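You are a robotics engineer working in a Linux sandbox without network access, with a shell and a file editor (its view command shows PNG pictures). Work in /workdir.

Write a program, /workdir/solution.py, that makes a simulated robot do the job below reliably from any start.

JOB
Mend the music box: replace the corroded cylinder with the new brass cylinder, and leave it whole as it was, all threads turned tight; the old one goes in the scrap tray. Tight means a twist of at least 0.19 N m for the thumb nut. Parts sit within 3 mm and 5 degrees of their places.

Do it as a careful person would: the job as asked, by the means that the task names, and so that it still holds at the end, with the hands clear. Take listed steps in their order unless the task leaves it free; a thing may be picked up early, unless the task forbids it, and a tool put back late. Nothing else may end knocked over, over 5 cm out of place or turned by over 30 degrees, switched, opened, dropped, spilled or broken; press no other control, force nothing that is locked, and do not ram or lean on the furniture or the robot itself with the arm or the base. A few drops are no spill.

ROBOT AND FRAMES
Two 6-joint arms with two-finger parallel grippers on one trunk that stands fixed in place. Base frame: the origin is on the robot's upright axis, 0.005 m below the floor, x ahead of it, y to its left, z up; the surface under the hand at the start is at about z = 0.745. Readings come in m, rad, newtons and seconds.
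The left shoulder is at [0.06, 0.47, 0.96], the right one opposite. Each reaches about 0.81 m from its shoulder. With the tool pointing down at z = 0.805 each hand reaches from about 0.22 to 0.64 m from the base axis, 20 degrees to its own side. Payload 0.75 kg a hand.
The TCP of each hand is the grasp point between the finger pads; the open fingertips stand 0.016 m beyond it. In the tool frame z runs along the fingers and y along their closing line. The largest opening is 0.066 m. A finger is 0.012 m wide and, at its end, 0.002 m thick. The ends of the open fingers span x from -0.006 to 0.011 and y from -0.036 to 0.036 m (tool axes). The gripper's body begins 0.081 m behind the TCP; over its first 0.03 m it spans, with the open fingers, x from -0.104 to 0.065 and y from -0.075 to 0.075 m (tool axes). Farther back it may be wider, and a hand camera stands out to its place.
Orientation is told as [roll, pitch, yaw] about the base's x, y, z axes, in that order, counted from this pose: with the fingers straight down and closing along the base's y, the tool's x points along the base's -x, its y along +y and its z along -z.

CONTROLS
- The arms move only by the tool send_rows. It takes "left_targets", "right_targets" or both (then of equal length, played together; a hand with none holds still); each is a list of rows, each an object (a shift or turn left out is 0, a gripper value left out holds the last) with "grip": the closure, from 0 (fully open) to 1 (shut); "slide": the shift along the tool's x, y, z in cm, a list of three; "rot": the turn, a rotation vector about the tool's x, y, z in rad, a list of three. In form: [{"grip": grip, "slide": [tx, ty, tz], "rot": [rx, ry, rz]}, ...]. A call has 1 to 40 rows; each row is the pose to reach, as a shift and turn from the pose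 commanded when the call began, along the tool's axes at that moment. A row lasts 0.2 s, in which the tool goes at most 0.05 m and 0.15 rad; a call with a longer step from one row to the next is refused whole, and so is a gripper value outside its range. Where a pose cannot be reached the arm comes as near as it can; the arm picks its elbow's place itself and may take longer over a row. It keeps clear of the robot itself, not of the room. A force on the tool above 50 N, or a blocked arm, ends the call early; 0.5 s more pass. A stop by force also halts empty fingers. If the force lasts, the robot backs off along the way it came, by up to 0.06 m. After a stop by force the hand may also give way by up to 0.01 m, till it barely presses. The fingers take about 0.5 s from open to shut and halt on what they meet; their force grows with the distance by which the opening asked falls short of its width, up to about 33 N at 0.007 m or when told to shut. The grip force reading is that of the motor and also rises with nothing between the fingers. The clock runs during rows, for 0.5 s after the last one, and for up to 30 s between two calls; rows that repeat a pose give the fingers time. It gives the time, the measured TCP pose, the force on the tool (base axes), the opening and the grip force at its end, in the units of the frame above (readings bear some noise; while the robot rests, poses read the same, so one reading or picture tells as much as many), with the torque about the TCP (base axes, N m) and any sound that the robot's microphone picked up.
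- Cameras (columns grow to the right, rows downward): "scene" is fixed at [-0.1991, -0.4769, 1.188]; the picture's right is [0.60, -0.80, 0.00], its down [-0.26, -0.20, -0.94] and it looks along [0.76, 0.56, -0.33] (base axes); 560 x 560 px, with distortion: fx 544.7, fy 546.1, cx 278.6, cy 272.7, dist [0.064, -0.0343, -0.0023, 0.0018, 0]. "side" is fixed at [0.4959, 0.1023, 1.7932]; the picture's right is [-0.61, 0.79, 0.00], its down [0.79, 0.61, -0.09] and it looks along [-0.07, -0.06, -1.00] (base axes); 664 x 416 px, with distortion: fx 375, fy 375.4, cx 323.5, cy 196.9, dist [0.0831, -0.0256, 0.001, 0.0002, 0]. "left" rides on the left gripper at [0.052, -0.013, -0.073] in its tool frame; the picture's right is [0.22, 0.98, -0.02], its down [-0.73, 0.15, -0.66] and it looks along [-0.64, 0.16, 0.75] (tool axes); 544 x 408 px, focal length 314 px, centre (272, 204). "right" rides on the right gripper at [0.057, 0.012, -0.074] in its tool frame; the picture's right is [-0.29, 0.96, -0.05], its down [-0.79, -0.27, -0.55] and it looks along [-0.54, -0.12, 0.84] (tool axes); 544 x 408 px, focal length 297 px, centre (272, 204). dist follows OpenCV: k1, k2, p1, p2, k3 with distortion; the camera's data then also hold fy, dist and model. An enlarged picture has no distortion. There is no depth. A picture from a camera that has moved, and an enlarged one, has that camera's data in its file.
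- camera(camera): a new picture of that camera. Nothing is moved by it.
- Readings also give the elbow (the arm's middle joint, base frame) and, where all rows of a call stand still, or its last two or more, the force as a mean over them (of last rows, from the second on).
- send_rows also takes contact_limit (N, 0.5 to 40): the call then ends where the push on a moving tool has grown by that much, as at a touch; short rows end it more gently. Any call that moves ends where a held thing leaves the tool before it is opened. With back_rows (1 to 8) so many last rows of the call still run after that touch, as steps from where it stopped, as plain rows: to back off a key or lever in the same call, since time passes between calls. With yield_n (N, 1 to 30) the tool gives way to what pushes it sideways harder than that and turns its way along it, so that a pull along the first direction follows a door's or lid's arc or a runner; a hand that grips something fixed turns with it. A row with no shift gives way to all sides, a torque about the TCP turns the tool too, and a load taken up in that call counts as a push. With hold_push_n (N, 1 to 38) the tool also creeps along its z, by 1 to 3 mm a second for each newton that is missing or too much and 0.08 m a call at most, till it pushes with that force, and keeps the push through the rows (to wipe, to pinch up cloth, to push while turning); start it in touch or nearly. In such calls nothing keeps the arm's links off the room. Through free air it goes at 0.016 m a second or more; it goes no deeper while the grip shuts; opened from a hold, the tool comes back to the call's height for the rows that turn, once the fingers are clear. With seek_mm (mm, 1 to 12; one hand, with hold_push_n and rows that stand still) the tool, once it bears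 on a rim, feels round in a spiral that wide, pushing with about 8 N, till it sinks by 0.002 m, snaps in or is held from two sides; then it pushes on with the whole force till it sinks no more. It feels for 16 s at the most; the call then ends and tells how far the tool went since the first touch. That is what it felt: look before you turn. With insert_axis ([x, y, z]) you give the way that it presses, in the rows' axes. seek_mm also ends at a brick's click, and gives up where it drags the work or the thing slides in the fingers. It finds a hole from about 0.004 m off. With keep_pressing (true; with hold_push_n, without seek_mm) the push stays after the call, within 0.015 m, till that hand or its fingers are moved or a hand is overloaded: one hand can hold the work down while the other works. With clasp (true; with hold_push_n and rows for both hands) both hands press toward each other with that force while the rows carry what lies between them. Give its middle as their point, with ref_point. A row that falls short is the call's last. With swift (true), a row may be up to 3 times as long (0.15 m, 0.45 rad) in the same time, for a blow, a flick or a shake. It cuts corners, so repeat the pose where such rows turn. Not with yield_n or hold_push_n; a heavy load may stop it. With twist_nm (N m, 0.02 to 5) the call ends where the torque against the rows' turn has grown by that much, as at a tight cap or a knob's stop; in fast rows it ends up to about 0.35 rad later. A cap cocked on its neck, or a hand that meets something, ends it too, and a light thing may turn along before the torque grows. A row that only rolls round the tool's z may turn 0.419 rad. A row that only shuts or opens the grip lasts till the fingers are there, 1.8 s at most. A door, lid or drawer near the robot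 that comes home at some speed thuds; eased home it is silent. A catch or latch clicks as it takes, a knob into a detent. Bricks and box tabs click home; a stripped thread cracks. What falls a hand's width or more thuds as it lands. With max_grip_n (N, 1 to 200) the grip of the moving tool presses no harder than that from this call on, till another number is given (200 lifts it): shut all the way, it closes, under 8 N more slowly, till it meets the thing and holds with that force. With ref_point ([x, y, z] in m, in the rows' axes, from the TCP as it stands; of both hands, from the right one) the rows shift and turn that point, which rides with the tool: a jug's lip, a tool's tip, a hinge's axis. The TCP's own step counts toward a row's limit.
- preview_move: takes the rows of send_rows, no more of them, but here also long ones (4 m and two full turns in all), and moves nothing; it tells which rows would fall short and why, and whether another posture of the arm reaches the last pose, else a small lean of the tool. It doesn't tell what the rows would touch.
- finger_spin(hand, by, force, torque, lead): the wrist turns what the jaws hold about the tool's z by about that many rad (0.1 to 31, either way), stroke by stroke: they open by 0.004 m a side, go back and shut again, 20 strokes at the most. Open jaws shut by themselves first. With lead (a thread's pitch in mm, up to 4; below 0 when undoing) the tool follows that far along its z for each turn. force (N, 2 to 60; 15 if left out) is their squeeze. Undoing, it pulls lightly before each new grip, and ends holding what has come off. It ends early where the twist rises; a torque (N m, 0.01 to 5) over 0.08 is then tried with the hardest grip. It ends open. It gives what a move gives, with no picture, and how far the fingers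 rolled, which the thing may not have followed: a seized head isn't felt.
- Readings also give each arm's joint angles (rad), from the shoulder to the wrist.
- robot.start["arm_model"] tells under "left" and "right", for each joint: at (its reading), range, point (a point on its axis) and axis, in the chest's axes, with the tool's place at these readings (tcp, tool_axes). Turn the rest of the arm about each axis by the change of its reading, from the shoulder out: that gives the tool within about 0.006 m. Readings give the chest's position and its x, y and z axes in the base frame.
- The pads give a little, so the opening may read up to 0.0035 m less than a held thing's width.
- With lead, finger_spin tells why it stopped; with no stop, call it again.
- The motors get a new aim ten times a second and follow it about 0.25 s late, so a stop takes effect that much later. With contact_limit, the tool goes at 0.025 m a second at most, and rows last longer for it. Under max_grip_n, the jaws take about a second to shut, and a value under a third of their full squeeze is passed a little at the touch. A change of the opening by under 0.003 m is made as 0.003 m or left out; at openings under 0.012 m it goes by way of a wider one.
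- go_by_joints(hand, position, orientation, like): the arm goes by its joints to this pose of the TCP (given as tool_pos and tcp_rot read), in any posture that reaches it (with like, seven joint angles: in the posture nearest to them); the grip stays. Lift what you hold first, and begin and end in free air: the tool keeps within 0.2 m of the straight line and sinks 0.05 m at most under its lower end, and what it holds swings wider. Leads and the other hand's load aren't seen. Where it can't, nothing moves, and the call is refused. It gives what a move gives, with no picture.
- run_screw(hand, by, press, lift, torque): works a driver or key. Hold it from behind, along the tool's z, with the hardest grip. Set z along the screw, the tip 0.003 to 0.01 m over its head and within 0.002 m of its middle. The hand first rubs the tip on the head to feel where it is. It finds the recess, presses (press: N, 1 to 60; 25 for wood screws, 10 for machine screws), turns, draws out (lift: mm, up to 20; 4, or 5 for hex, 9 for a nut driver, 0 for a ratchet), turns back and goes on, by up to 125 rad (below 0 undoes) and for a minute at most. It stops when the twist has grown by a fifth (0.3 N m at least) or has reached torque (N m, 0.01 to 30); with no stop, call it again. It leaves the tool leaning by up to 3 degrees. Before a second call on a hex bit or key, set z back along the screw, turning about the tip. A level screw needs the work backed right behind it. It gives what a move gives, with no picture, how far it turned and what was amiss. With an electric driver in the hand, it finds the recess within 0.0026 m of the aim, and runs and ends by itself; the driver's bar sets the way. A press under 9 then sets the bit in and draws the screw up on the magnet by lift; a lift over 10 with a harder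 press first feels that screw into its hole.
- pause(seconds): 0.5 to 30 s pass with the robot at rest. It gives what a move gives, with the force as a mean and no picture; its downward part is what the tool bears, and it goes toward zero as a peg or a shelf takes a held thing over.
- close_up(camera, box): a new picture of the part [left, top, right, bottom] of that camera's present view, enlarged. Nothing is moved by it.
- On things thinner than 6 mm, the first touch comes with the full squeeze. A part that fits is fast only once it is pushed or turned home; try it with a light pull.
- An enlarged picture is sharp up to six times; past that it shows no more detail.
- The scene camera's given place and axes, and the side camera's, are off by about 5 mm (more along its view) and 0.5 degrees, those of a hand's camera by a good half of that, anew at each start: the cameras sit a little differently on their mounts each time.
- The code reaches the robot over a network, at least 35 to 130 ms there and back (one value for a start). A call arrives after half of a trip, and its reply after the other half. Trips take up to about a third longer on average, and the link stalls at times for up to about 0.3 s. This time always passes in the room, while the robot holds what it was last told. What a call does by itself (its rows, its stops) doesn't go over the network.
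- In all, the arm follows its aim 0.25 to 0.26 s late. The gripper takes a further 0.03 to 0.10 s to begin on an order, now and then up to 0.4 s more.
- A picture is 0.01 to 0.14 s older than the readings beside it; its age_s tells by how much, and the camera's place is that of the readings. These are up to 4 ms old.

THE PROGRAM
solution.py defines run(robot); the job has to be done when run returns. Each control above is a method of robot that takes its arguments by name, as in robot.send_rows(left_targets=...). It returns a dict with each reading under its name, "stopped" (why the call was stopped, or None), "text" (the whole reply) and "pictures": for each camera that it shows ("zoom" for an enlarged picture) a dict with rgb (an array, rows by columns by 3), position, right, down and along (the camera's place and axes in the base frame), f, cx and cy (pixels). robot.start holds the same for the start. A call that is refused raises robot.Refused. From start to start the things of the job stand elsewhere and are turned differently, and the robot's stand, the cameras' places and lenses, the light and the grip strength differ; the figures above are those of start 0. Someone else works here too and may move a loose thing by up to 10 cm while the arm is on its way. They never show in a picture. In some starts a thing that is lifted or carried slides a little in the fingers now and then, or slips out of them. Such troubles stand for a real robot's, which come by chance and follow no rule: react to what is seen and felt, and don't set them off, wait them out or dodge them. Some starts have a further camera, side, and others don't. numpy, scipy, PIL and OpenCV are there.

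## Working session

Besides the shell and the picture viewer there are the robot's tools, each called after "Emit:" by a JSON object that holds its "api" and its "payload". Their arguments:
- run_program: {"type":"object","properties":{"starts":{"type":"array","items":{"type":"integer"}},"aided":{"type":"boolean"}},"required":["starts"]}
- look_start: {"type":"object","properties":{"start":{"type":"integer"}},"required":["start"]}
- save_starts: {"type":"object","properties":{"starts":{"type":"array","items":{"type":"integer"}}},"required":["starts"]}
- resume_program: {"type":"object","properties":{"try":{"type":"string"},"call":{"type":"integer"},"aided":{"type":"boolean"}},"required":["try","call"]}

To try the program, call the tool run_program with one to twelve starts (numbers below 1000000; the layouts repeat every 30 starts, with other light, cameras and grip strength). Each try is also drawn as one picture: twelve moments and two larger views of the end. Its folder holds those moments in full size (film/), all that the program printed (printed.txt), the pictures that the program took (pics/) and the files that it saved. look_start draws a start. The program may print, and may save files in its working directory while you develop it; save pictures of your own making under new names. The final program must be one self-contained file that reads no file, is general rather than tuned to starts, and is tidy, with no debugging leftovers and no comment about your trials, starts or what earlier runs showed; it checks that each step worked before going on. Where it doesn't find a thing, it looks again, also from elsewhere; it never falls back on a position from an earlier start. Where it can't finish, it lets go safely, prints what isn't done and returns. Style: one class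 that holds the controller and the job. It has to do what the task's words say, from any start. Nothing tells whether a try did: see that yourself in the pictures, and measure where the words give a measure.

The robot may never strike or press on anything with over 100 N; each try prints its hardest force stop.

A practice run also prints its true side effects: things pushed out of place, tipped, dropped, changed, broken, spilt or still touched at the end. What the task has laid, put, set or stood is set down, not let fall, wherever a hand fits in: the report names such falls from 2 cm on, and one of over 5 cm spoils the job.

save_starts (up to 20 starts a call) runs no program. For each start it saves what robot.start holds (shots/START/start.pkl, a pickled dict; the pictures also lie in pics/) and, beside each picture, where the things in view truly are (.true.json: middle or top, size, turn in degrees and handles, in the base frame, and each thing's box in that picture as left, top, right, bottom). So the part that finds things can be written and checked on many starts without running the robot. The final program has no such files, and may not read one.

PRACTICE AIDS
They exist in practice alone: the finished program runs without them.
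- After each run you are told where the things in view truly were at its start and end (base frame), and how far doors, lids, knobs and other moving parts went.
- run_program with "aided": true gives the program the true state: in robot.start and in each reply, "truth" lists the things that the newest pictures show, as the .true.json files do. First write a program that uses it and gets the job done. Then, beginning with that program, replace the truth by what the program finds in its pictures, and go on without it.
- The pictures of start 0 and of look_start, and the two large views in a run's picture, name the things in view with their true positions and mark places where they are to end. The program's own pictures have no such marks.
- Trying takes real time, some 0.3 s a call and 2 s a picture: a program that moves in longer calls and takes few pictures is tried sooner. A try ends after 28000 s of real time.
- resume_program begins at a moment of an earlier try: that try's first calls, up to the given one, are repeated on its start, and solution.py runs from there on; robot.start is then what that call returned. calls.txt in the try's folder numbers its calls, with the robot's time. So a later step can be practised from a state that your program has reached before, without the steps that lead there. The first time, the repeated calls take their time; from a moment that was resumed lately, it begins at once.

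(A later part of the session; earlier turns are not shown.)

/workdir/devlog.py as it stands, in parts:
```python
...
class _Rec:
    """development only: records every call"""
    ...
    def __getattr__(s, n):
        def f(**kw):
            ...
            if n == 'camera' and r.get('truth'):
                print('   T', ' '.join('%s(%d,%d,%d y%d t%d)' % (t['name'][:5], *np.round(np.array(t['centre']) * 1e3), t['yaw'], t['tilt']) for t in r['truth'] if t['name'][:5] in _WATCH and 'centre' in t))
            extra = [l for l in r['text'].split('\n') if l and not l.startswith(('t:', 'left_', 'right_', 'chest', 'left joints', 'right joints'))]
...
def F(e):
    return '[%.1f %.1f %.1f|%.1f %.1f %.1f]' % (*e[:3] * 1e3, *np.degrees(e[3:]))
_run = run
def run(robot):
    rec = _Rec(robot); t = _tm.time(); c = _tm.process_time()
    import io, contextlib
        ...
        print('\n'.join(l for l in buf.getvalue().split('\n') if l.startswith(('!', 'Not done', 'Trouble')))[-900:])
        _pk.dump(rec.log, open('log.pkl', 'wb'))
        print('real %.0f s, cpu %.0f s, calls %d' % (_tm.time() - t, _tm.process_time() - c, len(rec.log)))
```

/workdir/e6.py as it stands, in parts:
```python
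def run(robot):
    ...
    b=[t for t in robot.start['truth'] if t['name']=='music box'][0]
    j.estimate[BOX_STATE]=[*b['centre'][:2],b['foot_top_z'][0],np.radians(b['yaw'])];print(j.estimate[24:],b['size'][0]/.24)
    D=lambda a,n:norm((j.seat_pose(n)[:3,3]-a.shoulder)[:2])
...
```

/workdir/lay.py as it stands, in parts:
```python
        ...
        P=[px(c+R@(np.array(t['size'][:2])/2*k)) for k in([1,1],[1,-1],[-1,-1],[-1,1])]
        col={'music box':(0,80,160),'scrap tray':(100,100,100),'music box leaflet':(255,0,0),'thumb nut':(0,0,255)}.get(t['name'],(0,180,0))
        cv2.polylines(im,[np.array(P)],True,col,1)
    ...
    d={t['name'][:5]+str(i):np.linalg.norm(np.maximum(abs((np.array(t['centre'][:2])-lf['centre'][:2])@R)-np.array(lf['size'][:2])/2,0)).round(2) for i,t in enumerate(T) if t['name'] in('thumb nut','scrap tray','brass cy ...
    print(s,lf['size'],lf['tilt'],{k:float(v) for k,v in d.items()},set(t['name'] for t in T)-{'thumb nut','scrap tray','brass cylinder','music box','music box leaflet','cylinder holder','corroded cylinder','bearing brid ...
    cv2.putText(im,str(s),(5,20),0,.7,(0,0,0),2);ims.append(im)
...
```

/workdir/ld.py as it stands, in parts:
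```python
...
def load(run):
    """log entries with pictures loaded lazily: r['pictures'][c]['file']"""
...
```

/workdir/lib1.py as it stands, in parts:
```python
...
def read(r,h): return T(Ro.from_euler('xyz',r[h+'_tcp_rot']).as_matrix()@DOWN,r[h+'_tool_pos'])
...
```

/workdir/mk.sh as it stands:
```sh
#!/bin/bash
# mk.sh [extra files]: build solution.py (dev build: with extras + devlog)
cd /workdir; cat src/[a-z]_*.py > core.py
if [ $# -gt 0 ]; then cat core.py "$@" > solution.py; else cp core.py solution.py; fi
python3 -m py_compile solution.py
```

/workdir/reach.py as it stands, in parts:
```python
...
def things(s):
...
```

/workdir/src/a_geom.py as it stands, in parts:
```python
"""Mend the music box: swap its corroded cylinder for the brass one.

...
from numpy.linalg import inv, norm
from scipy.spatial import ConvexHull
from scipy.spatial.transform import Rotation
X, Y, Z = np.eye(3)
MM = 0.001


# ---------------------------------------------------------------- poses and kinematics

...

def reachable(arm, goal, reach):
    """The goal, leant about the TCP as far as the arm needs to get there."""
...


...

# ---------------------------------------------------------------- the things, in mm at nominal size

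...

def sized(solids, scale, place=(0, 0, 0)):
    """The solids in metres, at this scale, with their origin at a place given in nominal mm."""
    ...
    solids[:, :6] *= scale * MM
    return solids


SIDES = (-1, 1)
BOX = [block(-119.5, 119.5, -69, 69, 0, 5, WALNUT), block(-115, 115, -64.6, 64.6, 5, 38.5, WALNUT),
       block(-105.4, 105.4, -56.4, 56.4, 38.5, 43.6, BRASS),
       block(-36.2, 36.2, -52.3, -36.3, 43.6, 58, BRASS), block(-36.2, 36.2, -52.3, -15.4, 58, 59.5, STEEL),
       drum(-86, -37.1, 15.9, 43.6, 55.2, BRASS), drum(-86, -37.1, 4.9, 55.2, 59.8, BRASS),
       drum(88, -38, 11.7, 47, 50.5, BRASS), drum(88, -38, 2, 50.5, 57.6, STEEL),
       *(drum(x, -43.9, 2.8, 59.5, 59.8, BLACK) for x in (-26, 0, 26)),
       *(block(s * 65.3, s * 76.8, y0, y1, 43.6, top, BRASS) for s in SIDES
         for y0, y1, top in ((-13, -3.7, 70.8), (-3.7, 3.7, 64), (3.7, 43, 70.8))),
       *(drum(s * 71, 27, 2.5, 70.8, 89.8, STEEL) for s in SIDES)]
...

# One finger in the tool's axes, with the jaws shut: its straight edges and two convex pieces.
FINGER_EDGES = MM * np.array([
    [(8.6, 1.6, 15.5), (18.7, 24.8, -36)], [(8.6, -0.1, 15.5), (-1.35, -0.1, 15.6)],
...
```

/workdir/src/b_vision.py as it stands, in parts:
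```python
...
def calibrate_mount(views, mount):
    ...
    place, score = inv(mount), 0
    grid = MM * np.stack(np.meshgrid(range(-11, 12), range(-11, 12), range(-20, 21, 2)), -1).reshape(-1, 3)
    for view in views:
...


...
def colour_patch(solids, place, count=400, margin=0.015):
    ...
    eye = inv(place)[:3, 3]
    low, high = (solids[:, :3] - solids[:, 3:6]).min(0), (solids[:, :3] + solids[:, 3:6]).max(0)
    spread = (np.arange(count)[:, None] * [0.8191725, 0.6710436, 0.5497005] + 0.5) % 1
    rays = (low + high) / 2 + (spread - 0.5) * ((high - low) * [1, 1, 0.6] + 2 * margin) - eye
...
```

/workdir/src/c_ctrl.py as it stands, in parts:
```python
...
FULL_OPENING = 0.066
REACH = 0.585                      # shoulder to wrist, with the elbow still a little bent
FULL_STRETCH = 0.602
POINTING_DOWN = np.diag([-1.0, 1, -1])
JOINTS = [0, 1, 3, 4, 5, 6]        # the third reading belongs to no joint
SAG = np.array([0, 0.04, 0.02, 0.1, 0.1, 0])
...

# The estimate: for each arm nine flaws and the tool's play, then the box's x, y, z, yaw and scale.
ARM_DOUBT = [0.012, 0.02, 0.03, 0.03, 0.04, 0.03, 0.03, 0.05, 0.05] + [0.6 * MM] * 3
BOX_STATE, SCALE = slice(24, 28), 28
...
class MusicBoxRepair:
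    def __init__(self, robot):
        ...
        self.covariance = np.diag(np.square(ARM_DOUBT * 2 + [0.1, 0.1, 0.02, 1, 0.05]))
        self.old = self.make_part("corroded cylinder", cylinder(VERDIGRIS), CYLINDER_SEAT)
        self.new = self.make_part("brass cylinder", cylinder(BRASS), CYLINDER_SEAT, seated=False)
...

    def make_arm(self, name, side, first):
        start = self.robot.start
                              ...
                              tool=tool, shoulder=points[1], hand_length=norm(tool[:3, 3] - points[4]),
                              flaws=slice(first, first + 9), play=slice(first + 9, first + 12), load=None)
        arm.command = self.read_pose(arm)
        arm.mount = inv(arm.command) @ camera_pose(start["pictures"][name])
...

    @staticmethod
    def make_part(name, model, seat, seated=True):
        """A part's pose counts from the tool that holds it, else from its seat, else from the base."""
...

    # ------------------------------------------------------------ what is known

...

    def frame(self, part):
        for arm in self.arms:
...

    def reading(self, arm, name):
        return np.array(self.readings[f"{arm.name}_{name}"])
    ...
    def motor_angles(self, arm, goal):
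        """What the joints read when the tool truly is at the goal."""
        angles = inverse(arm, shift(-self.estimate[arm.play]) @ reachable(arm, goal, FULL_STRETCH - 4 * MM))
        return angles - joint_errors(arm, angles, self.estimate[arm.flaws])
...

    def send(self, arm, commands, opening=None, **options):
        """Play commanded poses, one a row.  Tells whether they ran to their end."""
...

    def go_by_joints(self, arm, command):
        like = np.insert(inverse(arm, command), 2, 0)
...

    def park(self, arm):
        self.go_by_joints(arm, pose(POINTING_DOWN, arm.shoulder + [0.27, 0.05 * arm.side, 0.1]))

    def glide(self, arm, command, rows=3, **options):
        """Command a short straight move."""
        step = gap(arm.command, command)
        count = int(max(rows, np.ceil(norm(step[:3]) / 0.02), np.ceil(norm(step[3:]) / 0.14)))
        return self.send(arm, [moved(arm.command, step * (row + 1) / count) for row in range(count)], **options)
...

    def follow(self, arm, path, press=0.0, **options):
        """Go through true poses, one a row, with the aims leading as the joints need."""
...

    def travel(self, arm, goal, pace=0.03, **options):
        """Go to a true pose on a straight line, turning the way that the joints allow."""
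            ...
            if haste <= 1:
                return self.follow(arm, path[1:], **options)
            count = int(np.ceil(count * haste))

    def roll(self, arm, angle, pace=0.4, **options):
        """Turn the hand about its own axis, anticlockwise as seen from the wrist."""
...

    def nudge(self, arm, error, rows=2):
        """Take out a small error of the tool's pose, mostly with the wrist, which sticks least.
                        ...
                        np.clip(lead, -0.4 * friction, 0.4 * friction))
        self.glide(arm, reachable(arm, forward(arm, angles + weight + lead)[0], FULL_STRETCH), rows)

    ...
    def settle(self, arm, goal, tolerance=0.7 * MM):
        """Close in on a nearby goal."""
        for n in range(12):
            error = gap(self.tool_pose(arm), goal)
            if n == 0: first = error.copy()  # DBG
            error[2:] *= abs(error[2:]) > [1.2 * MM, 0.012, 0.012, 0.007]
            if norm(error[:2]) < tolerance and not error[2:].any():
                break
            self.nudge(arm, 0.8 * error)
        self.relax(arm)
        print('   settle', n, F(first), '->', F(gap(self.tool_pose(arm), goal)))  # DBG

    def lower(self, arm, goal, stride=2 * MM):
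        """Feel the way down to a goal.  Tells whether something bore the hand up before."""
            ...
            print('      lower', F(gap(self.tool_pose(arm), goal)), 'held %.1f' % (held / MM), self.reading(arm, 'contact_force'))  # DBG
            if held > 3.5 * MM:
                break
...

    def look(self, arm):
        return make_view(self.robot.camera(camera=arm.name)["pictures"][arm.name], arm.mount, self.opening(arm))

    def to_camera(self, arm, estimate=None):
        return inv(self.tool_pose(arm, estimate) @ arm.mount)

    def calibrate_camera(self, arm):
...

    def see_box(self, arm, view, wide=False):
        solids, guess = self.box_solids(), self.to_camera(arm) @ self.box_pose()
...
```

View /workdir/v/a.png

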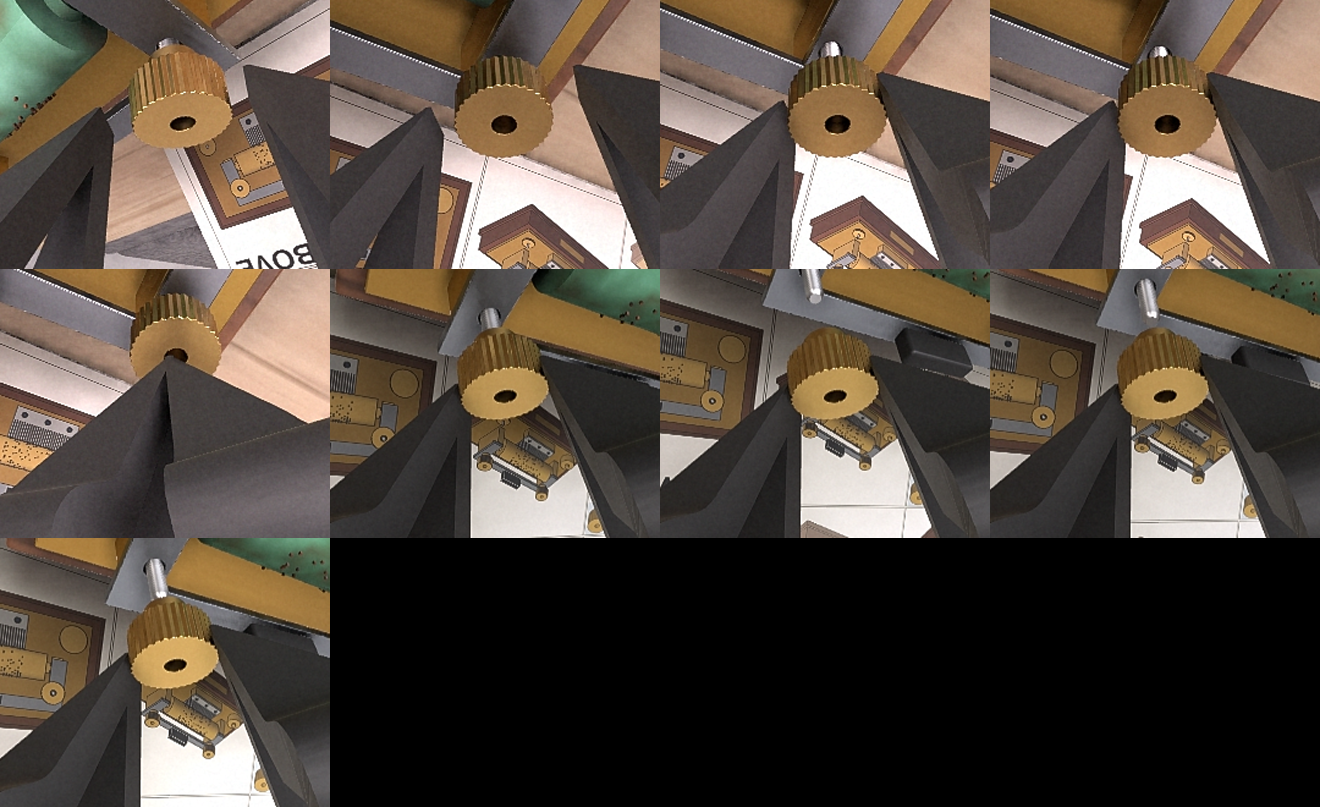

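```bash
cd /workdir
python3 - <<'E'
p='/workdir/src/a_geom.py';s=open(p).read()
a=s.index('def reachable(');b=s.index('# ---------------------------------------------------------------- the things')
s=s[:a]+'''def reachable(arm, goal, reach, pivot=None):
    """The goal, leant about a pivot (the TCP, if none is given) as far as the arm needs."""
    pivot = goal[:3, 3] if pivot is None else pivot
    axis = np.cross(pivot - arm.shoulder, Z)
    for _ in range(20):
        excess = stretch(arm, goal) - reach
        if excess < 1e-5:
            break
        goal = swing(min(excess / arm.hand_length, 0.1) * axis / norm(axis), pivot) @ goal
    return goal


def pinch(place, spin, lean, point=FINGERTIPS):
    """The tool with a point of it at a place, facing the way of spin and leaning that way."""
    return pose(turn(Z * spin) @ turn(-Y * lean) @ POINTING_DOWN, place) @ shift(-point)


def levelled(place):
    return pose(turn(Z * heading(place[:3, 0])), place[:3, 3])


'''+s[b:]
s=s.replace('''MM = 0.001
''','''MM = 0.001
POINTING_DOWN = np.diag([-1.0, 1, -1])
FINGERTIPS = MM * np.array([3.6, 0, 15.5])
''')
s=s.replace('''def sized(''','''def tray(length, width):
    x, y = length / 2, width / 2
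    return [block(-x, x, -y, y, 0, 4, GREY),
            *(block(s * x, s * (x - 3), -y, y, 4, 28, GREY) for s in SIDES),
            *(block(-x, x, s * y, s * (y - 3), 4, 28, GREY) for s in SIDES)]


def sized(''')
s=s.replace('''    return solids


SIDES''','''    return solids


def bounds(solids):
    return (solids[:, :3] - solids[:, 3:6]).min(0), (solids[:, :3] + solids[:, 3:6]).max(0)


def lattice(*axes):
    return np.stack(np.meshgrid(*axes, indexing="ij"), -1).reshape(-1, len(axes))


SIDES''')
s+='''# Points on the hand's body, its camera and the roots of its open fingers.
HAND = MM * np.r_[lattice(np.linspace(-104, 65, 9), np.linspace(-75, 75, 9), [-81]),
                  lattice([50, 75], [-30, -10, 10, 30], [-60]),
                  lattice([-20, 0, 20], [-50, -30, 30, 50], [-38]), lattice([-13, 15], [-40, -25, 25, 40], [-18])]
'''
s=s.replace('''
# One finger''','''
# Where the fingertips take a part: their place on it, the way the tool faces, the width held.
NUT_HOLDS = [((0, 0, 12), 0, 25.4)]
BRIDGE_HOLDS = [((0, 41.5, 9), quarter * np.pi / 2, 38.6 if quarter % 2 else 8.9) for quarter in range(4)]
CYLINDER_HOLDS = [((along, 0, -3.5), spin, 30) for along in (0, -19, 19) for spin in (0, np.pi)]

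# One finger''')
open(p,'w').write(s)

p='/workdir/src/b_vision.py';s=open(p).read()
s=s.replace('''    low, high = (solids[:, :3] - solids[:, 3:6]).min(0), (solids[:, :3] + solids[:, 3:6]).max(0)
''','''    low, high = bounds(solids)
''')
s=s.replace("np.stack(np.meshgrid(range(-11, 12), range(-11, 12), range(-20, 21, 2)), -1).reshape(-1, 3)","lattice(range(-11, 12), range(-11, 12), range(-20, 21, 2))")
s+='''

def search(view, solids, places, count=3):
    """The few distinct poses (camera axes) among many (base frame) at which the colours agree best."""
    places = np.float32(view.place) @ np.float32(places)
    places = places[in_sight(view, places[:, :3, 3])]
    if not len(places):
        return []
    colours, patch = colour_map(view, 3), colour_patch(solids, pose(POINTING_DOWN, Z), 200)
    scores = np.concatenate([likeness(view, colours, patch, some)
                             for some in np.array_split(places, len(places) // 2000 + 1)])
    found = []
    for _ in range(count):
        best = places[scores.argmax()].astype(float)
        found.append(drift(view, colours, solids, best, [6 * MM] * 3 + [0.01, 0.01, 0.1]))
        scores[(norm(places[:, :3, 3] - best[:3, 3], axis=1) < 0.04) & (places[:, :3, 0] @ best[:3, 0] > 0.8)] = -1
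    return found
'''
open(p,'w').write(s)
E
python3 - <<'E'
p='/workdir/src/c_ctrl.py';s=open(p).read()
def cut(s,a,b,new):
    i=s.index(a);j=s.index(b,i) if b else len(s);return s[:i]+new+s[j:]
s=cut(s,'REACH = 0.585','JOINTS =','''EASY_STRETCH, LONG_STRETCH, FULL_STRETCH = 0.55, 0.575, 0.601     # shoulder to wrist
CRUISE = 0.17                      # height of the TCP over the table on the way
''')
s=cut(s,'        self.old = self.make_part','    def make_arm','''        self.old = self.make_thing("corroded cylinder", cylinder(VERDIGRIS), CYLINDER_SEAT, CYLINDER_HOLDS)
        self.new = self.make_thing("brass cylinder", cylinder(BRASS), CYLINDER_SEAT, CYLINDER_HOLDS)
        self.bridge = self.make_thing("bridge", BRIDGE, BRIDGE_SEAT, BRIDGE_HOLDS)
        self.nuts = [self.make_thing(f"{which} thumb nut", NUT, seat, NUT_HOLDS)
                     for which, seat in zip(("left", "right"), NUT_SEATS)]
        self.holder, self.tray = self.make_thing("holder", HOLDER), self.make_thing("scrap tray", tray(210, 110))
        self.things = [self.old, self.new, self.bridge, *self.nuts, self.holder, self.tray]
        for part in (self.old, self.bridge, *self.nuts):
            part.seated, part.pose = True, np.eye(4)
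        self.bare = self.pale = None

''')
s=s.replace("first + 12), load=None)","first + 12),\n                              load=None, held_width=0, parked=False)")
s=cut(s,'    def make_part','    # ------------------------------------------------------------ what is','''    def make_thing(name, model, seat=None, holds=()):
        """A thing's pose counts from the tool that holds it, else from its seat, else from the base."""
        return SimpleNamespace(name=name, model=model, seat=seat, holds=holds, seated=False, pose=None)

''')
s=cut(s,'    def frame(','    def reading(','''    def bearer(self, thing):
        return next((arm for arm in self.arms if arm.load is thing), None)

    def frame(self, thing):
        if self.bearer(thing):
            return self.tool_pose(self.bearer(thing))
        return self.seat_pose(thing) if thing.seated else np.eye(4)

    def where(self, thing):
        return self.frame(thing) @ thing.pose

    def reassign(self, part, arm=None, seated=False):
        """Note that a part is now in this arm's hand, or in its seat, or loose."""
        place = self.where(part)
        for each in self.arms:
            each.load = part if each is arm else None
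        part.seated = seated
        part.pose = inv(self.frame(part)) @ place

    def solids(self, thing):
        return sized(thing.model, 1 if thing is self.tray else self.scale)

    def box_solids(self, without=None):
        return np.concatenate([sized(BOX, self.scale)] + [
            sized(part.model, self.scale, part.seat + Z * part.pose[2, 3] / self.scale / MM)
            for part in self.things if part.seated and part is not without])

    def surroundings(self, without=None):
        """Solids and pose of the box and of all else that is known to stand on the table."""
        return [(self.box_solids(without), self.box_pose())] + [
            (self.solids(thing), thing.pose) for thing in self.things
            if not (thing is without or thing.pose is None or thing.seated or self.bearer(thing))]

''')
s=s.replace("FULL_STRETCH - 4 * MM","FULL_STRETCH - 3 * MM")
s=cut(s,'    def send(','    def go_by_joints','''    def send(self, arm, commands, opening=None, rows_each=1):
        """Play commanded poses, in as many rows as their steps need."""
        path = []
        for start, end in zip([arm.command] + commands, commands):
            step = gap(start, end)
            count = int(np.ceil(max(rows_each, norm(step[:3]) / 0.045, norm(step[3:]) / 0.145)))
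            path += [moved(start, step * (row + 1) / count) for row in range(count)]
        jaws = {} if opening is None else {"grip": float(np.clip(1 - opening / FULL_OPENING, 0, 1))}
        for first in range(0, len(path), 20):
            steps = [gap(np.eye(4), inv(arm.command) @ command) for command in path[first:first + 20]]
            rows = [{"slide": (100 * step[:3]).tolist(), "rot": step[3:].tolist(), **jaws} for step in steps]
            self.readings = self.robot.send_rows(**{f"{arm.name}_targets": rows})
            arm.command, arm.parked = path[:first + 20][-1], False
            if self.readings["stopped"] or "out of reach" in self.readings["text"]:
                arm.command = self.read_pose(arm)
                raise Trouble(self.readings["stopped"] or f"the {arm.name} arm can't reach")

''')
s=cut(s,'    def park(','    @staticmethod\n    def leads','''    def park(self, arm):
        if not arm.parked:
            self.climb(arm)
            self.go_by_joints(arm, pose(POINTING_DOWN, arm.shoulder + [0.27, 0.05 * arm.side, 0.1]))
            arm.parked = True

''')
s=cut(s,'    def follow(','    def travel','''    def follow(self, arm, path, opening=None):
        """Go through true poses, one a row, with the aims leading as the joints need."""
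        commands, before, way = [], self.angles(arm), 0
        for goal in path:
            angles = self.motor_angles(arm, goal)
            weight, friction = self.leads(arm, angles)
            before, way = angles, np.clip(way + (angles - before) / 0.002, -1, 1)
            commands.append(reachable(arm, forward(arm, angles + weight + way * friction)[0], FULL_STRETCH))
        self.send(arm, commands, opening)

''')
s=s.replace("pace=0.03, **options):","pace=0.03, opening=None):").replace("return self.follow(arm, path[1:], **options)","return self.follow(arm, path[1:], opening)")
s=cut(s,'    def roll(','    def nudge','''    def climb(self, arm):
        lack = self.table + CRUISE - self.height(arm)
        if lack > 0.015:
            self.travel(arm, shift(Z * lack) @ self.tool_pose(arm), 0.015)

    def fly(self, arm, goal, opening=None, alone=True):
        """Go to a goal over the top of everything, with the other arm out of the way."""
        if alone:
            self.park(self.left if arm is self.right else self.right)
        self.climb(arm)
        drop = max(0, self.table + CRUISE - goal[2, 3])
        self.travel(arm, reachable(arm, shift(Z * drop) @ goal, LONG_STRETCH), opening=opening)
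        self.travel(arm, goal, 0.015)

    def grip(self, arm, opening):
        self.send(arm, [arm.command], opening)

''')
s=s.replace("self.glide(arm, reachable(arm, forward(arm, angles + weight + lead)[0], FULL_STRETCH), rows)","self.send(arm, [reachable(arm, forward(arm, angles + weight + lead)[0], FULL_STRETCH)], rows_each=rows)")
s=s.replace("""            self.nudge(arm, 0.8 * error)
        self.relax(arm)
""","""            self.nudge(arm, 0.8 * error)
""").replace("""            error[2:] *= abs(error[2:]) > [1.2 * MM, 0.012, 0.012, 0.007]
            if norm(error[:2]) < tolerance and not error[2:].any():""","""            patience = 1 + n / 12
            error[2:] *= abs(error[2:]) / patience > [1.3 * MM, 0.012, 0.012, 0.007]
            if norm(error[:2]) / patience < tolerance and not error[2:].any():""").replace("for n in range(12):","for n in range(20):")
s=s.replace("stride=2 * MM","stride=2.5 * MM").replace("if held > 3.5 * MM:","if held > (3 * MM if self.reading(arm, \"contact_force\")[2] > 8 else 8 * MM):")
s=cut(s,'    def look(','    def to_camera','''    def look(self, arm):
        view = make_view(self.robot.camera(camera=arm.name)["pictures"][arm.name], arm.mount, self.opening(arm))
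        view.arm, view.place = arm, self.to_camera(arm)
        return view

''')
s=cut(s,'    def see_box(',None,'''    def hide_others(self, view, thing=None):
        """Tell the view what may stand in front of a thing, or of the box if none is given."""
        others = self.surroundings(thing)[:1] if thing else []
        others += [(self.solids(arm.load), self.where(arm.load)) for arm in self.arms
                   if arm.load and arm.load is not thing]
        view.blockers = [(solids, view.place @ place) for solids, place in others]

    def see_box(self, view, wide=False):
        self.hide_others(view)
        solids, guess = self.box_solids(), view.place @ self.box_pose()
        match = align([view], solids, guess, [0.02] * 3 + [0.02, 0.02, 0.1])
        if wide or match.share < 0.45:
            guess, _ = drift(view, colour_map(view), solids, guess, [0.015] * 3 + [0.06] * 3)
            match = max(match, align([view], solids, guess, [0.02] * 3 + [0.1] * 3), key=lambda each: each.share)
        dump(view, 'box', solids, view.place @ self.box_pose(), match)  # DBG
        if match.share < 0.35 or match.amount < 25:
            print('   BOX LOST q %.2f n %d' % (match.share, match.amount))  # DBG
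            raise Trouble("the music box isn't in sight")
        self.learn(view.arm, match)
        view.place = self.to_camera(view.arm)

    def see(self, view, thing, doubt, wide=False):
        """Measure a thing near where it is believed to be.  Tells whether it is there."""
        self.hide_others(view, thing)
        frame, solids = view.place @ self.frame(thing), self.solids(thing)
        match = align([view], solids, frame @ thing.pose, doubt)
        if wide or match.share < 0.4:
            guess, _ = drift(view, colour_map(view), solids, frame @ thing.pose, doubt)
            match = max(match, align([view], solids, guess, doubt), key=lambda each: each.share)
        dump(view, thing.name, solids, frame @ thing.pose, match)  # DBG
        print('   see', thing.name, 'q %.2f n %d' % (match.share, match.amount), F(gap(np.eye(4), inv(frame @ thing.pose) @ match.place)))  # DBG
        if match.share < 0.3 or match.amount < 6:
            return False
        thing.pose = inv(frame) @ match.place
        return True

    def overlook(self, arm, centre, distance, spin, lean=0.2):
        """A view of a place from this far, in the half of the picture that the fingers leave free."""
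        point = arm.mount[:3, 3] + distance * np.array([-0.36, 0, 0.93])
        self.fly(arm, reachable(arm, pinch(centre, spin, lean, point), LONG_STRETCH, centre),
                 None if arm.load else FULL_OPENING)
        return self.look(arm)

    def survey(self):
        """Views of the whole table from high up."""
        views = []
        for arm in self.arms:
            for lean in (0, 0.4):
                self.fly(arm, pinch(arm.shoulder * [1, 0.45, 1] + [0.17 + 0.25 * lean, 0, 0.12], 0, lean),
                         None if arm.load else FULL_OPENING)
                views.append(self.look(arm))
        return views

    def study_box(self, arm):
        """Look at the box from three sides, which also shows this arm's errors."""
        for distance, spin in ((0.26, 0), (0.2, -0.7), (0.2, 0.7)):
            centre = apply(self.box_pose(), 0.06 * Z)
            self.see_box(self.overlook(arm, centre, distance, heading(centre - arm.shoulder) + spin), wide=True)

    def locate(self, arm, thing):
        """Look at a thing from above, with its length across the picture."""
        place, (low, high) = self.where(thing), bounds(self.solids(thing))
        centre = apply(place, (low + high) / 2)
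        spin = heading(centre - arm.shoulder)
        if thing not in self.nuts:
            spin += wrap(heading(place[:3, 1]) - spin, np.pi)
        view = self.overlook(arm, centre, max(0.16, 1.1 * (high - low)[0]), spin, 0)
        if thing.seated:
            self.box_was_touched()
            self.see_box(view)
        doubt = [3 * MM] * 3 + [0.02] * 3 if thing.seated else [0.012, 0.012, 0.005, 0.015, 0.015, 0.08]
        if not self.see(view, thing, doubt, wide=not thing.seated):
            raise Trouble(f"the {thing.name} isn't in sight")

    def map_table(self, views):
        """Mark on the table's grid what is bare wood, and what is paper standing on it."""
        points = np.c_[TABLE_GRID, np.full(len(TABLE_GRID), self.table)]
        votes = np.zeros((2, len(points)))
        for view in views:
            view.blockers = [(solids, view.place @ place) for solids, place in self.surroundings()]
            spots = apply(view.place, points)
            seen = in_sight(view, spots, 3 * MM)
            tone = sample(cv2.GaussianBlur(view.image, (0, 0), 2), project(view, spots)[None])[0]
            beside = seen & (self.room(points) < 0.04)
            if beside.sum() > 20:
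                odd = tone - np.median(tone[beside], 0)
                wood = norm(odd / [1.0, 0.12, 0.18], axis=1) < 1
                votes += seen * (2 * np.array([wood, ~wood & (odd[:, 0] > 0.35)]) - 1)
        self.bare, self.pale = votes > 0
        dump_map(self, views)  # DBG

    # ------------------------------------------------------------ planning

    def room(self, points, without=None):
        """How far each point is from the things on the table."""
        nearest = np.inf
        for solids, place in self.surroundings(without):
            offsets = apply(inv(place), points)[:, None] - solids[:, :3]
            offsets[..., :2] = abs(offsets[..., :2])
            nearest = np.minimum(nearest, norm(np.maximum(offsets - solids[:, 3:6], 0), axis=2).min(1))
        return nearest

    def strain(self, arm, goal, part):
        """How awkward a pose of the tool is: infinite if it is out of reach or in the way of things."""
        length = stretch(arm, goal)
        if not 0.22 < length < FULL_STRETCH - 0.01:
            return np.inf
        angles, room = inverse(arm, goal), self.room(apply(goal, HAND), part).min()
        margin = min((angles - arm.limits[:, 0]).min(), (arm.limits[:, 1] - angles).min(), angles[4])
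        if margin < 0.2 or room < 4 * MM:
            return np.inf
        return ((max(0, length - 0.52) / 0.03) ** 2 + (norm(goal[:2, 2]) / 0.3) ** 2
                + max(0, 0.7 - margin) + max(0, 0.02 - room) / 0.01)

    def grasps(self, part):
        """The ways to hold a part: the tool's pose in its axes, the width, the offset along it."""
        leans = np.arange(0.2, 0.71, 0.1) if part in self.nuts else np.arange(-0.3, 0.61, 0.1)
        return [SimpleNamespace(tool=pinch(np.array(place) * self.scale * MM, spin, lean),
                                width=width * self.scale * MM, along=place[0])
                for place, spin, width in part.holds for lean in leans]

    def turnings(self, arm, part, place):
        """The poses in which a part may as well be at a place, given that it is round."""
        if part is self.bridge:
            return [place]
        if part in self.nuts:
            return [pose(turn(Z * (heading(place[:3, 3] - arm.shoulder) + spin)), place[:3, 3])
                    for spin in (0, -0.6, 0.6, -1.2, 1.2)]
        across = np.cross(Z, place[:3, 0]) / norm(place[:2, 0])
        place = pose(np.c_[place[:3, 0], across, np.cross(place[:3, 0], across)], place[:3, 3])
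        return [place @ pose(turn(X * roll)) for roll in (0, -0.12, 0.12)]

    def easiest(self, arm, part, tool, places):
        """Of these poses of a part, the one that strains least with the tool so in its axes."""
        return min(((self.strain(arm, place @ tool, part) + 0.01 * rank, place)
                    for rank, place in enumerate(places)), key=lambda each: each[0])

    def in_tray(self):
        return [self.tray.pose @ pose(turn(Z * spin), Z * (4 + 15 * self.scale) * MM) for spin in (0, np.pi)]

    def meeting(self, arm, spin):
        """The cylinder's pose where it changes hands, rolled towards this arm."""
        roll = -arm.side * np.sign(np.cos(spin))
        return pose(turn(Z * spin) @ turn(X * roll), [0.33, 0, self.table + 0.2])

    def choose_grasp(self, arm, part, *stops, along=None):
        """The grasp that serves best at all stops, each a list of poses that would do: strain, grasp."""
        return min(((sum(self.easiest(arm, part, grasp.tool, places)[0] for places in stops)
                     + abs(grasp.along) / 20 + grasp.width / 0.03, grasp)
                    for grasp in self.grasps(part) if along in (None, grasp.along)), key=lambda each: each[0])

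    def plan(self, part, targets):
        """How to get a part to one of the targets: a list of (arm, grasp), and where the hands meet."""
        def there(arm, places):
            return [each for place in places for each in self.turnings(arm, part, place)]

        plans = []
        for arm in self.arms:
            strain, grasp = self.choose_grasp(arm, part, there(arm, [self.where(part)]), there(arm, targets))
            plans.append((strain, [(arm, grasp)], None))
        if part.holds is CYLINDER_HOLDS and min(plan[0] for plan in plans) > 12:
            for giver, taker in (self.arms, self.arms[::-1]):
                for spin, along in lattice([0, np.pi], [-19, 19]):
                    give = self.choose_grasp(giver, part, there(giver, [self.where(part)]),
                                             [self.meeting(giver, spin)], along=along)
                    take = self.choose_grasp(taker, part, there(taker, targets),
                                             [self.meeting(taker, spin)], along=-along)
                    plans.append((give[0] + take[0] - 8, [(giver, give[1]), (taker, take[1])], spin))
        strain, hands, spin = min(plans, key=lambda plan: plan[0])
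        print('plan', part.name, '%.1f' % strain, [(a.name, g.along, round(g.width * 1e3), F(gap(pose(POINTING_DOWN), g.tool))) for a, g in hands], spin)  # DBG
        if strain == np.inf:
            raise Trouble(f"the {part.name} is out of reach")
        return hands, spin

    def resting_place(self, arm, part, tool):
        """A pose on bare table, clear of everything, in which the arm can lay a part down."""
        low, high = bounds(self.solids(part))
        outline = lattice(*(np.linspace(a, b, int((b - a) / 0.02) + 2) for a, b in zip(low[:2], high[:2])), [0])
        clear, far = (distance_transform_edt(np.pad(cells.reshape(GRID_SHAPE), 1), GRID_STEP)[1:-1, 1:-1]
                      for cells in (self.bare, ~self.pale))

        def at(field, points):
            return map_coordinates(field, np.moveaxis(points[..., :2] - TABLE_GRID[0], -1, 0) / GRID_STEP, order=1)

        spots = np.c_[TABLE_GRID, np.full(len(TABLE_GRID), self.table)][clear.ravel() > 0.03]
        spins = (0, -0.6, 0.6) if part in self.nuts else np.arange(0, 6.2, np.pi / 8)
        places = np.array([pose(turn(Z * (heading(spot - arm.shoulder) + spin)), spot)
                           for spot in spots for spin in spins]).reshape(-1, 4, 4)
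        places = places[[0.3 < stretch(arm, place @ tool) < EASY_STRETCH for place in places]]
        feet = outline @ places[:, :3, :3].transpose(0, 2, 1) + places[:, None, :3, 3]
        edge = np.minimum(at(clear, feet).min(1), at(far, (places @ tool)[:, :3, 3]) - 0.08)
        merit = np.minimum(edge, 0.05) - 0.08 * norm(places[:, :3, 3] - self.box_pose()[:3, 3], axis=1)
        for index in np.argsort(-merit):
            goal = places[index] @ tool
            if (edge[index] > 0.015 and self.room(feet[index], part).min() > min(edge[index], 0.045) - 0.005
                    and self.room(apply(goal, HAND), part).min() > 0.015 and self.strain(arm, goal, part) < np.inf):
                print('rest', part.name, places[index][:3, 3], 'edge %.3f' % edge[index])  # DBG
                return places[index]
        raise Trouble(f"there is no room to lay the {part.name} down")

    # ------------------------------------------------------------ handling

    def close_on(self, arm, part, width):
        self.grip(arm, 0)
        print('   grip %.1f of %.1f' % (self.opening(arm) / MM, width / MM))  # DBG
        if not -4 * MM < self.opening(arm) - width < 2.5 * MM:
            raise Trouble(f"the fingers missed the {part.name}")
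        arm.held_width = self.opening(arm)

    def let_go(self, arm):
        self.relax(arm)
        self.grip(arm, arm.held_width + 0.016)

    def check_load(self, arm, view):
        if abs(self.opening(arm) - arm.held_width) > 3 * MM:
            raise Trouble(f"the {arm.load.name} has slipped")
        if not self.see(view, arm.load, [2 * MM] * 3 + [0.04] * 3):
            raise Trouble(f"the {arm.load.name} isn't seen in the hand")

    def pick(self, arm, part, grasp):
        def goal():
            return self.easiest(arm, part, grasp.tool, self.turnings(arm, part, self.where(part)))[1] @ grasp.tool

        print('pick', part.name)  # DBG
        self.fly(arm, shift(0.035 * Z) @ goal(), grasp.width + 0.018)
        for height in (0.004, 0):
            view = self.look(arm)
            if part.seated:
                self.see_box(view)
            if not self.see(view, part, [(0.7 if part.seated else 2) * MM] * 3 + [0.01] * 3):
                raise Trouble(f"the {part.name} isn't where it was")
            if height:
                self.travel(arm, shift(height * Z) @ goal(), 0.006)
        self.settle(arm, goal())
        self.close_on(arm, part, grasp.width)
        self.reassign(part, arm)
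        part.pose[1, 3] = inv(grasp.tool)[1, 3]
        self.travel(arm, shift(0.03 * Z) @ self.tool_pose(arm), 0.003)
        self.check_load(arm, self.look(arm))

    def hand_over(self, giver, taker, grasp, spin):
        def goal():
            place, wanted = self.where(part), self.meeting(taker, spin)
            return place @ pose(turn(X * gap(np.eye(4), inv(place) @ wanted)[3])) @ grasp.tool

        part = giver.load
        print('hand over', part.name)  # DBG
        self.fly(giver, self.meeting(giver, spin) @ inv(part.pose))
        self.relax(giver)
        self.check_load(giver, self.look(giver))
        self.fly(taker, goal() @ shift([0.04, 0, -0.1]), FULL_OPENING, alone=False)
        for doubt, back in ((0.012, 0.04), (0.004, 0.004), (0.002, 0)):
            if not self.see(self.look(taker), part, [doubt] * 3 + [0.001, 4 * doubt, 4 * doubt], wide=doubt > 0.01):
                raise Trouble(f"the {taker.name} hand doesn't see the {part.name}")
            if back:
                self.travel(taker, goal() @ shift(-back * Z), 0.008, grasp.width + 0.02)
        self.settle(taker, goal())
        rolled = goal() @ inv(grasp.tool)
        self.close_on(taker, part, grasp.width)
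        self.reassign(part, taker)
        part.pose = inv(self.tool_pose(taker)) @ rolled
        part.pose[1, 3] = 0
        self.let_go(giver)
        self.travel(giver, self.tool_pose(giver) @ shift(-0.09 * Z), 0.01)
        self.park(giver)
        self.check_load(taker, self.look(taker))

    def set_down(self, arm, place):
        """Lay the load on the table or in the tray."""
        part = arm.load
        print('set down', part.name)  # DBG
        self.fly(arm, shift(0.04 * Z) @ place @ inv(part.pose))
        self.check_load(arm, self.look(arm))
        goal = place @ inv(part.pose)
        self.travel(arm, shift(0.014 * Z) @ goal, 0.006)
        if not self.lower(arm, shift(-0.012 * Z) @ goal) or self.height(arm) > goal[2, 3] + 0.009:
            raise Trouble(f"the {part.name} doesn't come to rest where it should")
        print('   rests', F(gap(place, self.where(part))))  # DBG
        self.reassign(part)
        part.pose = levelled(part.pose)
        self.let_go(arm)
        self.travel(arm, shift(0.035 * Z) @ self.tool_pose(arm), 0.006)

    def fit(self, arm):
        """Put the load in its seat, feeling round for it if it lands on the rim."""
        part = arm.load
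        print('fit', part.name)  # DBG
        clear, home, slack = np.multiply((19, 5, 3.5) if part in self.nuts else (24, 0, 2.5) if part is self.bridge
                                         else (14, 0, 2.5), self.scale * MM)
        turning = inv(self.seat_pose(part)) @ self.easiest(
            arm, part, inv(part.pose), self.turnings(arm, part, self.seat_pose(part)))[1]

        def goal(height, aside=(0, 0)):
            return self.seat_pose(part) @ shift([*aside, height]) @ turning @ inv(part.pose)

        def watch():
            view = self.look(arm)
            self.box_was_touched()
            self.see_box(view)
            self.check_load(arm, view)

        self.fly(arm, goal(clear + 0.02))
        watch()
        for peck in range(14):
            aside = 0.8 * MM * np.sqrt(max(0, peck - 1)) * np.array([np.cos(2.4 * peck), np.sin(2.4 * peck)])
            self.travel(arm, goal(clear, aside), 0.004)
            watch()
            self.settle(arm, goal(clear, aside), 0.5 * MM)
            self.lower(arm, goal(home - 2 * MM, aside))
            self.relax(arm)
            watch()
            error = gap(np.eye(4), inv(self.seat_pose(part)) @ self.where(part) @ inv(turning))
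            print('!  peck' if peck else '   peck', part.name, peck, F(error))  # DBG
            if error[2] < home + slack and norm(error[:2]) < 3 * MM:
                break
        else:
            raise Trouble(f"the {part.name} doesn't go into its seat")
        self.reassign(part, seated=True)
        part.pose = shift(Z * home)
        self.let_go(arm)
        self.travel(arm, shift(0.03 * Z) @ self.tool_pose(arm), 0.006)

    def fetch(self, part, targets):
        """Get a part into a hand that reaches one of the targets, and tell which."""
        arm = self.bearer(part)
        if not arm:
            self.locate(min(self.arms, key=lambda arm: norm(self.where(part)[:3, 3] - arm.shoulder)), part)
            hands, spin = self.plan(part, targets)
            self.pick(hands[0][0], part, hands[0][1])
            arm, grasp = hands[-1]
            if len(hands) > 1:
                self.hand_over(hands[0][0], arm, grasp, spin)
        return arm

    # ------------------------------------------------------------ turning the nuts

    def plan_strokes(self, nut):
        """Which arm turns a nut, at what lean, and how far its hand can swing to either side."""
        arm = min(self.arms, key=lambda arm: norm(self.seat_pose(nut)[:3, 3] - arm.shoulder))
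        plans = [SimpleNamespace(arm=arm, nut=nut, lean=lean) for lean in np.arange(0.2, 0.71, 0.05)]
        for plan in plans:
            plan.swing = max([0] + [spin for spin in np.arange(0.1, 2.0, 0.05)
                                    if stretch(arm, self.on_nut(plan, spin)) < LONG_STRETCH])
        plan = max(plans, key=lambda plan: plan.swing - 0.6 * plan.lean)
        print('strokes', nut.name, arm.name, 'lean %.2f swing %.2f' % (plan.lean, plan.swing))  # DBG
        if plan.swing < 0.3:
            raise Trouble(f"the {nut.name} is out of reach")
        return plan

    def on_nut(self, plan, spin, height=0.0):
        place = apply(self.seat_pose(plan.nut), Z * (plan.nut.pose[2, 3] + 12 * self.scale * MM + height))
        return pinch(place, heading(place - plan.arm.shoulder) + spin, plan.lean)

    def swing_to(self, plan, spin, height, pace=0.08):
        """Swing the leaning hand round the nut's axis."""
        spins = np.linspace(plan.spin, spin, max(2, int(np.ceil(abs(spin - plan.spin) / pace))) + 1)
        self.follow(plan.arm, [self.on_nut(plan, each, height) for each in spins[1:]])
        plan.spin = spin

    def see_nut(self, plan):
        """Measure how high the nut stands on its stud."""
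        view = self.look(plan.arm)
        self.box_was_touched()
        self.see_box(view)
        if not self.see(view, plan.nut, [0.3 * MM, 0.3 * MM, 4 * MM] + [0.001] * 3):
            raise Trouble(f"the {plan.nut.name} isn't on its stud")
        plan.nut.pose = shift(Z * plan.nut.pose[2, 3])
        return plan.nut.pose[2, 3]

    def reach_round(self, plan, spin):
        self.fly(plan.arm, self.on_nut(plan, spin, 0.035), 0.044)
        self.see_nut(plan)
        self.travel(plan.arm, self.on_nut(plan, spin, 3 * MM), 0.006)
        plan.spin = spin

    def regrip(self, plan, spin):
        """Swing the open hand back and take the nut anew.  Tells how high it stands."""
        self.swing_to(plan, spin, 2 * MM, pace=0.12)
        height = self.see_nut(plan)
        self.settle(plan.arm, self.on_nut(plan, spin), 0.9 * MM)
        self.close_on(plan.arm, plan.nut, NUT_HOLDS[0][2] * self.scale * MM)
        plan.level = self.height(plan.arm) - self.on_nut(plan, spin)[2, 3]
        return height

    def twist(self, plan, by, press):
        """Turn the held nut a little, bearing down on it.  Tells the torque against that."""
        self.swing_to(plan, plan.spin + by, plan.level - press)
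        torque = -np.sign(by) * self.reading(plan.arm, "wrist_torque")[2]
        print('      twist %.2f %.2f' % (plan.spin, torque), 'fz %.0f w %.1f' % (self.reading(plan.arm, 'contact_force')[2], self.opening(plan.arm) / MM), F(gap(self.tool_pose(plan.arm), self.on_nut(plan, plan.spin))))  # DBG
        return torque

    def unscrew(self, nut):
        """Turn a nut anticlockwise until it climbs no more."""
        plan, heights = self.plan_strokes(nut), []
        self.reach_round(plan, -plan.swing)
        idle = int(np.ceil(1.3 * np.pi / plan.swing))
        while len(heights) <= idle or heights[-1] - heights[-1 - idle] > 0.5 * MM or heights[-1] < 2.5 * MM:
            if len(heights) * plan.swing > 12 * np.pi:
                raise Trouble(f"the {nut.name} doesn't come off")
            heights.append(self.regrip(plan, -plan.swing))
            if len(heights) == 1:
                while plan.spin < plan.swing - 0.1 and (self.twist(plan, 0.08, 6 * MM) > 0.12
                                                        or plan.spin < 0.2 - plan.swing):
                    pass
            self.twist(plan, plan.swing - plan.spin, MM)
            self.let_go(plan.arm)
        print('   heights', (np.array(heights) / MM).round(1))  # DBG

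    def screw_down(self, nut):
        """Run a nut down its stud until it bears, then turn it tight by the torque."""
        plan, torques = self.plan_strokes(nut), [0]
        self.reach_round(plan, plan.swing)
        for _ in range(int(10 * np.pi / plan.swing)):
            self.regrip(plan, plan.swing)
            while plan.spin > 0.1 - plan.swing and torques[-1] < np.median(torques) + SNUG:
                torques.append(self.twist(plan, -min(0.2, plan.spin + plan.swing), 1.5 * MM))
            self.let_go(plan.arm)
            if torques[-1] >= np.median(torques) + SNUG:
                break
        drag = max(0, np.median(torques))
        height = self.regrip(plan, 0.3)
        torques = [0, 0]
        while plan.spin > -0.3 and min(torques[-2:]) < drag + TIGHT:
            torques.append(self.twist(plan, -0.025, 6 * MM))
        self.let_go(plan.arm)
        reached = np.minimum(torques[1:], torques[:-1]).max() - drag
        print('!  tight', nut.name, 'drag %.2f reached %.2f height %.1f' % (drag, reached, height / MM), len(torques))  # DBG
        if reached < ENOUGH or height > 2.5 * MM:
            raise Trouble(f"the {nut.name} isn't tight")

    # ------------------------------------------------------------ the job

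    def lay_aside(self, part):
        arm = self.fetch(part, [self.where(part)])
        self.set_down(arm, self.resting_place(arm, part, inv(part.pose)))

    def scrap(self, part):
        arm = self.fetch(part, self.in_tray())
        self.locate(arm, self.tray)
        self.tray.pose = levelled(self.tray.pose)
        places = [each for place in self.in_tray() for each in self.turnings(arm, part, place)]
        self.set_down(arm, self.easiest(arm, part, inv(part.pose), places)[1])

    def put_in(self, part):
        self.fit(self.fetch(part, [self.seat_pose(part)]))

    def recover(self):
        """After trouble: get both hands clear, with their aims known again."""
        for arm in sorted(self.arms, key=lambda arm: arm.load is not None):
            if arm.parked:
                continue
            if arm.load and self.opening(arm) < arm.held_width - 4 * MM:
                self.reassign(arm.load)
                relocate(self)  # DBG
            if not arm.load:
                self.grip(arm, self.opening(arm) + 0.016)
            self.send(arm, [reachable(arm, shift(0.06 * Z) @ arm.command, FULL_STRETCH - 0.01)], rows_each=10)
            self.park(arm)

    def attempt(self, step, *things):
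        for tries_left in (3, 2, 1, 0):
            try:
                return step(*things)
            except Trouble as trouble:
                print('Trouble', step.__name__, trouble, '@', len(self.robot.log))  # DBG
                self.recover()
                if not tries_left:
                    raise

    def repair(self):
        for nut in self.nuts:
            self.attempt(self.unscrew, nut)
            self.attempt(self.lay_aside, nut)
        self.attempt(self.lay_aside, self.bridge)
        self.attempt(self.scrap, self.old)
        self.attempt(self.put_in, self.new)
        self.attempt(self.put_in, self.bridge)
        for nut in self.nuts:
            self.attempt(self.put_in, nut)
            self.attempt(self.screw_down, nut)
        for arm in self.arms:
            self.park(arm)
''')
s=s.replace('''
# The estimate:''','''SNUG, ENOUGH, TIGHT = 0.14, 0.25, 0.33     # N m on a nut: it bears, it is surely tight, the aim

GRID_STEP, GRID_SHAPE = 0.01, (70, 130)
TABLE_GRID = lattice(*map(range, GRID_SHAPE)) * GRID_STEP + [0.12, -0.645]

# The estimate:''')
open(p,'w').write(s)
p='/workdir/src/a_geom.py';s=open(p).read()
s=s.replace("from scipy.spatial import ConvexHull","from scipy.ndimage import distance_transform_edt, map_coordinates\nfrom scipy.spatial import ConvexHull")
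open(p,'w').write(s)
p='/workdir/devlog.py';s=open(p).read()
s=s.replace("_run = run\n",'''_DUMP = []
def dump(view, name, solids, guess, match):
    if not hasattr(view, 'i'): view.i = len(_REC[0].log) - 1
    _DUMP.append(dict(i=view.i, name=name, solids=solids, guess=guess, place=match.place, share=match.share, amount=match.amount, mount=view.mount, opening=view.opening, blockers=view.blockers, cam=view.place))
def dump_map(j, views):
    _DUMP.append(dict(i=-1, name='map', bare=j.bare, pale=j.pale, est=j.estimate.copy(), sur=j.surroundings(), views=[(v.place, v.mount, v.opening) for v in views], mounts=[a.mount for a in j.arms]))
_REC = []
_run = run
''').replace("rec = _Rec(robot); t","rec = _Rec(robot); _REC.append(rec); t").replace("        _pk.dump(rec.log, open('log.pkl', 'wb'))\n","        _pk.dump(rec.log, open('log.pkl', 'wb')); _pk.dump(_DUMP, open('dump.pkl', 'wb'))\n").replace("in _WATCH and 'centre' in t","in _WATCH and 'centre' in t and 'leaflet' not in t['name']")
open(p,'w').write(s)
E
cat > e8.py <<'E'

def _tpose(t,z): return pose(turn(Z*np.radians(t['yaw'])),[*t['centre'][:2],z])
def relocate(j):
    raise RuntimeError('dropped')
def run(robot):
    j=MusicBoxRepair(robot);T={t['name']:t for t in robot.start['truth']}
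    b=T['music box']
    j.estimate[BOX_STATE]=[*b['centre'][:2],b['foot_top_z'][0],np.radians(b['yaw'])];print(j.estimate[24:],b['size'][0]/.24)
    for a in j.arms: j.park(a)
    for a in j.arms:
        j.fly(a,pinch(a.shoulder*[1,.45,1]+[.3,0,0],0,0));j.calibrate_camera(a)
    j.survey()
    for a in j.arms[::-1]: j.study_box(a)
    views=j.survey()
    for n,kw,r,t in robot.log: T.update({t['name']:t for t in r.get('truth') or []})
    D=j.box_pose()@inv(_tpose(b,b['foot_top_z'][0]));z=b['foot_top_z'][0]
    j.holder.pose=D@_tpose(T['cylinder holder'],z);j.new.pose=j.holder.pose@shift(Z*.034*j.scale);j.tray.pose=D@_tpose(T['scrap tray'],z)
    j.map_table(views)
    try: j.repair()
    finally:
        for c in('left','right','scene'): robot.camera(camera=c)
E
./mk.sh e8.py devlog.py; wc -l solution.py
```

```text
1351 solution.py
```

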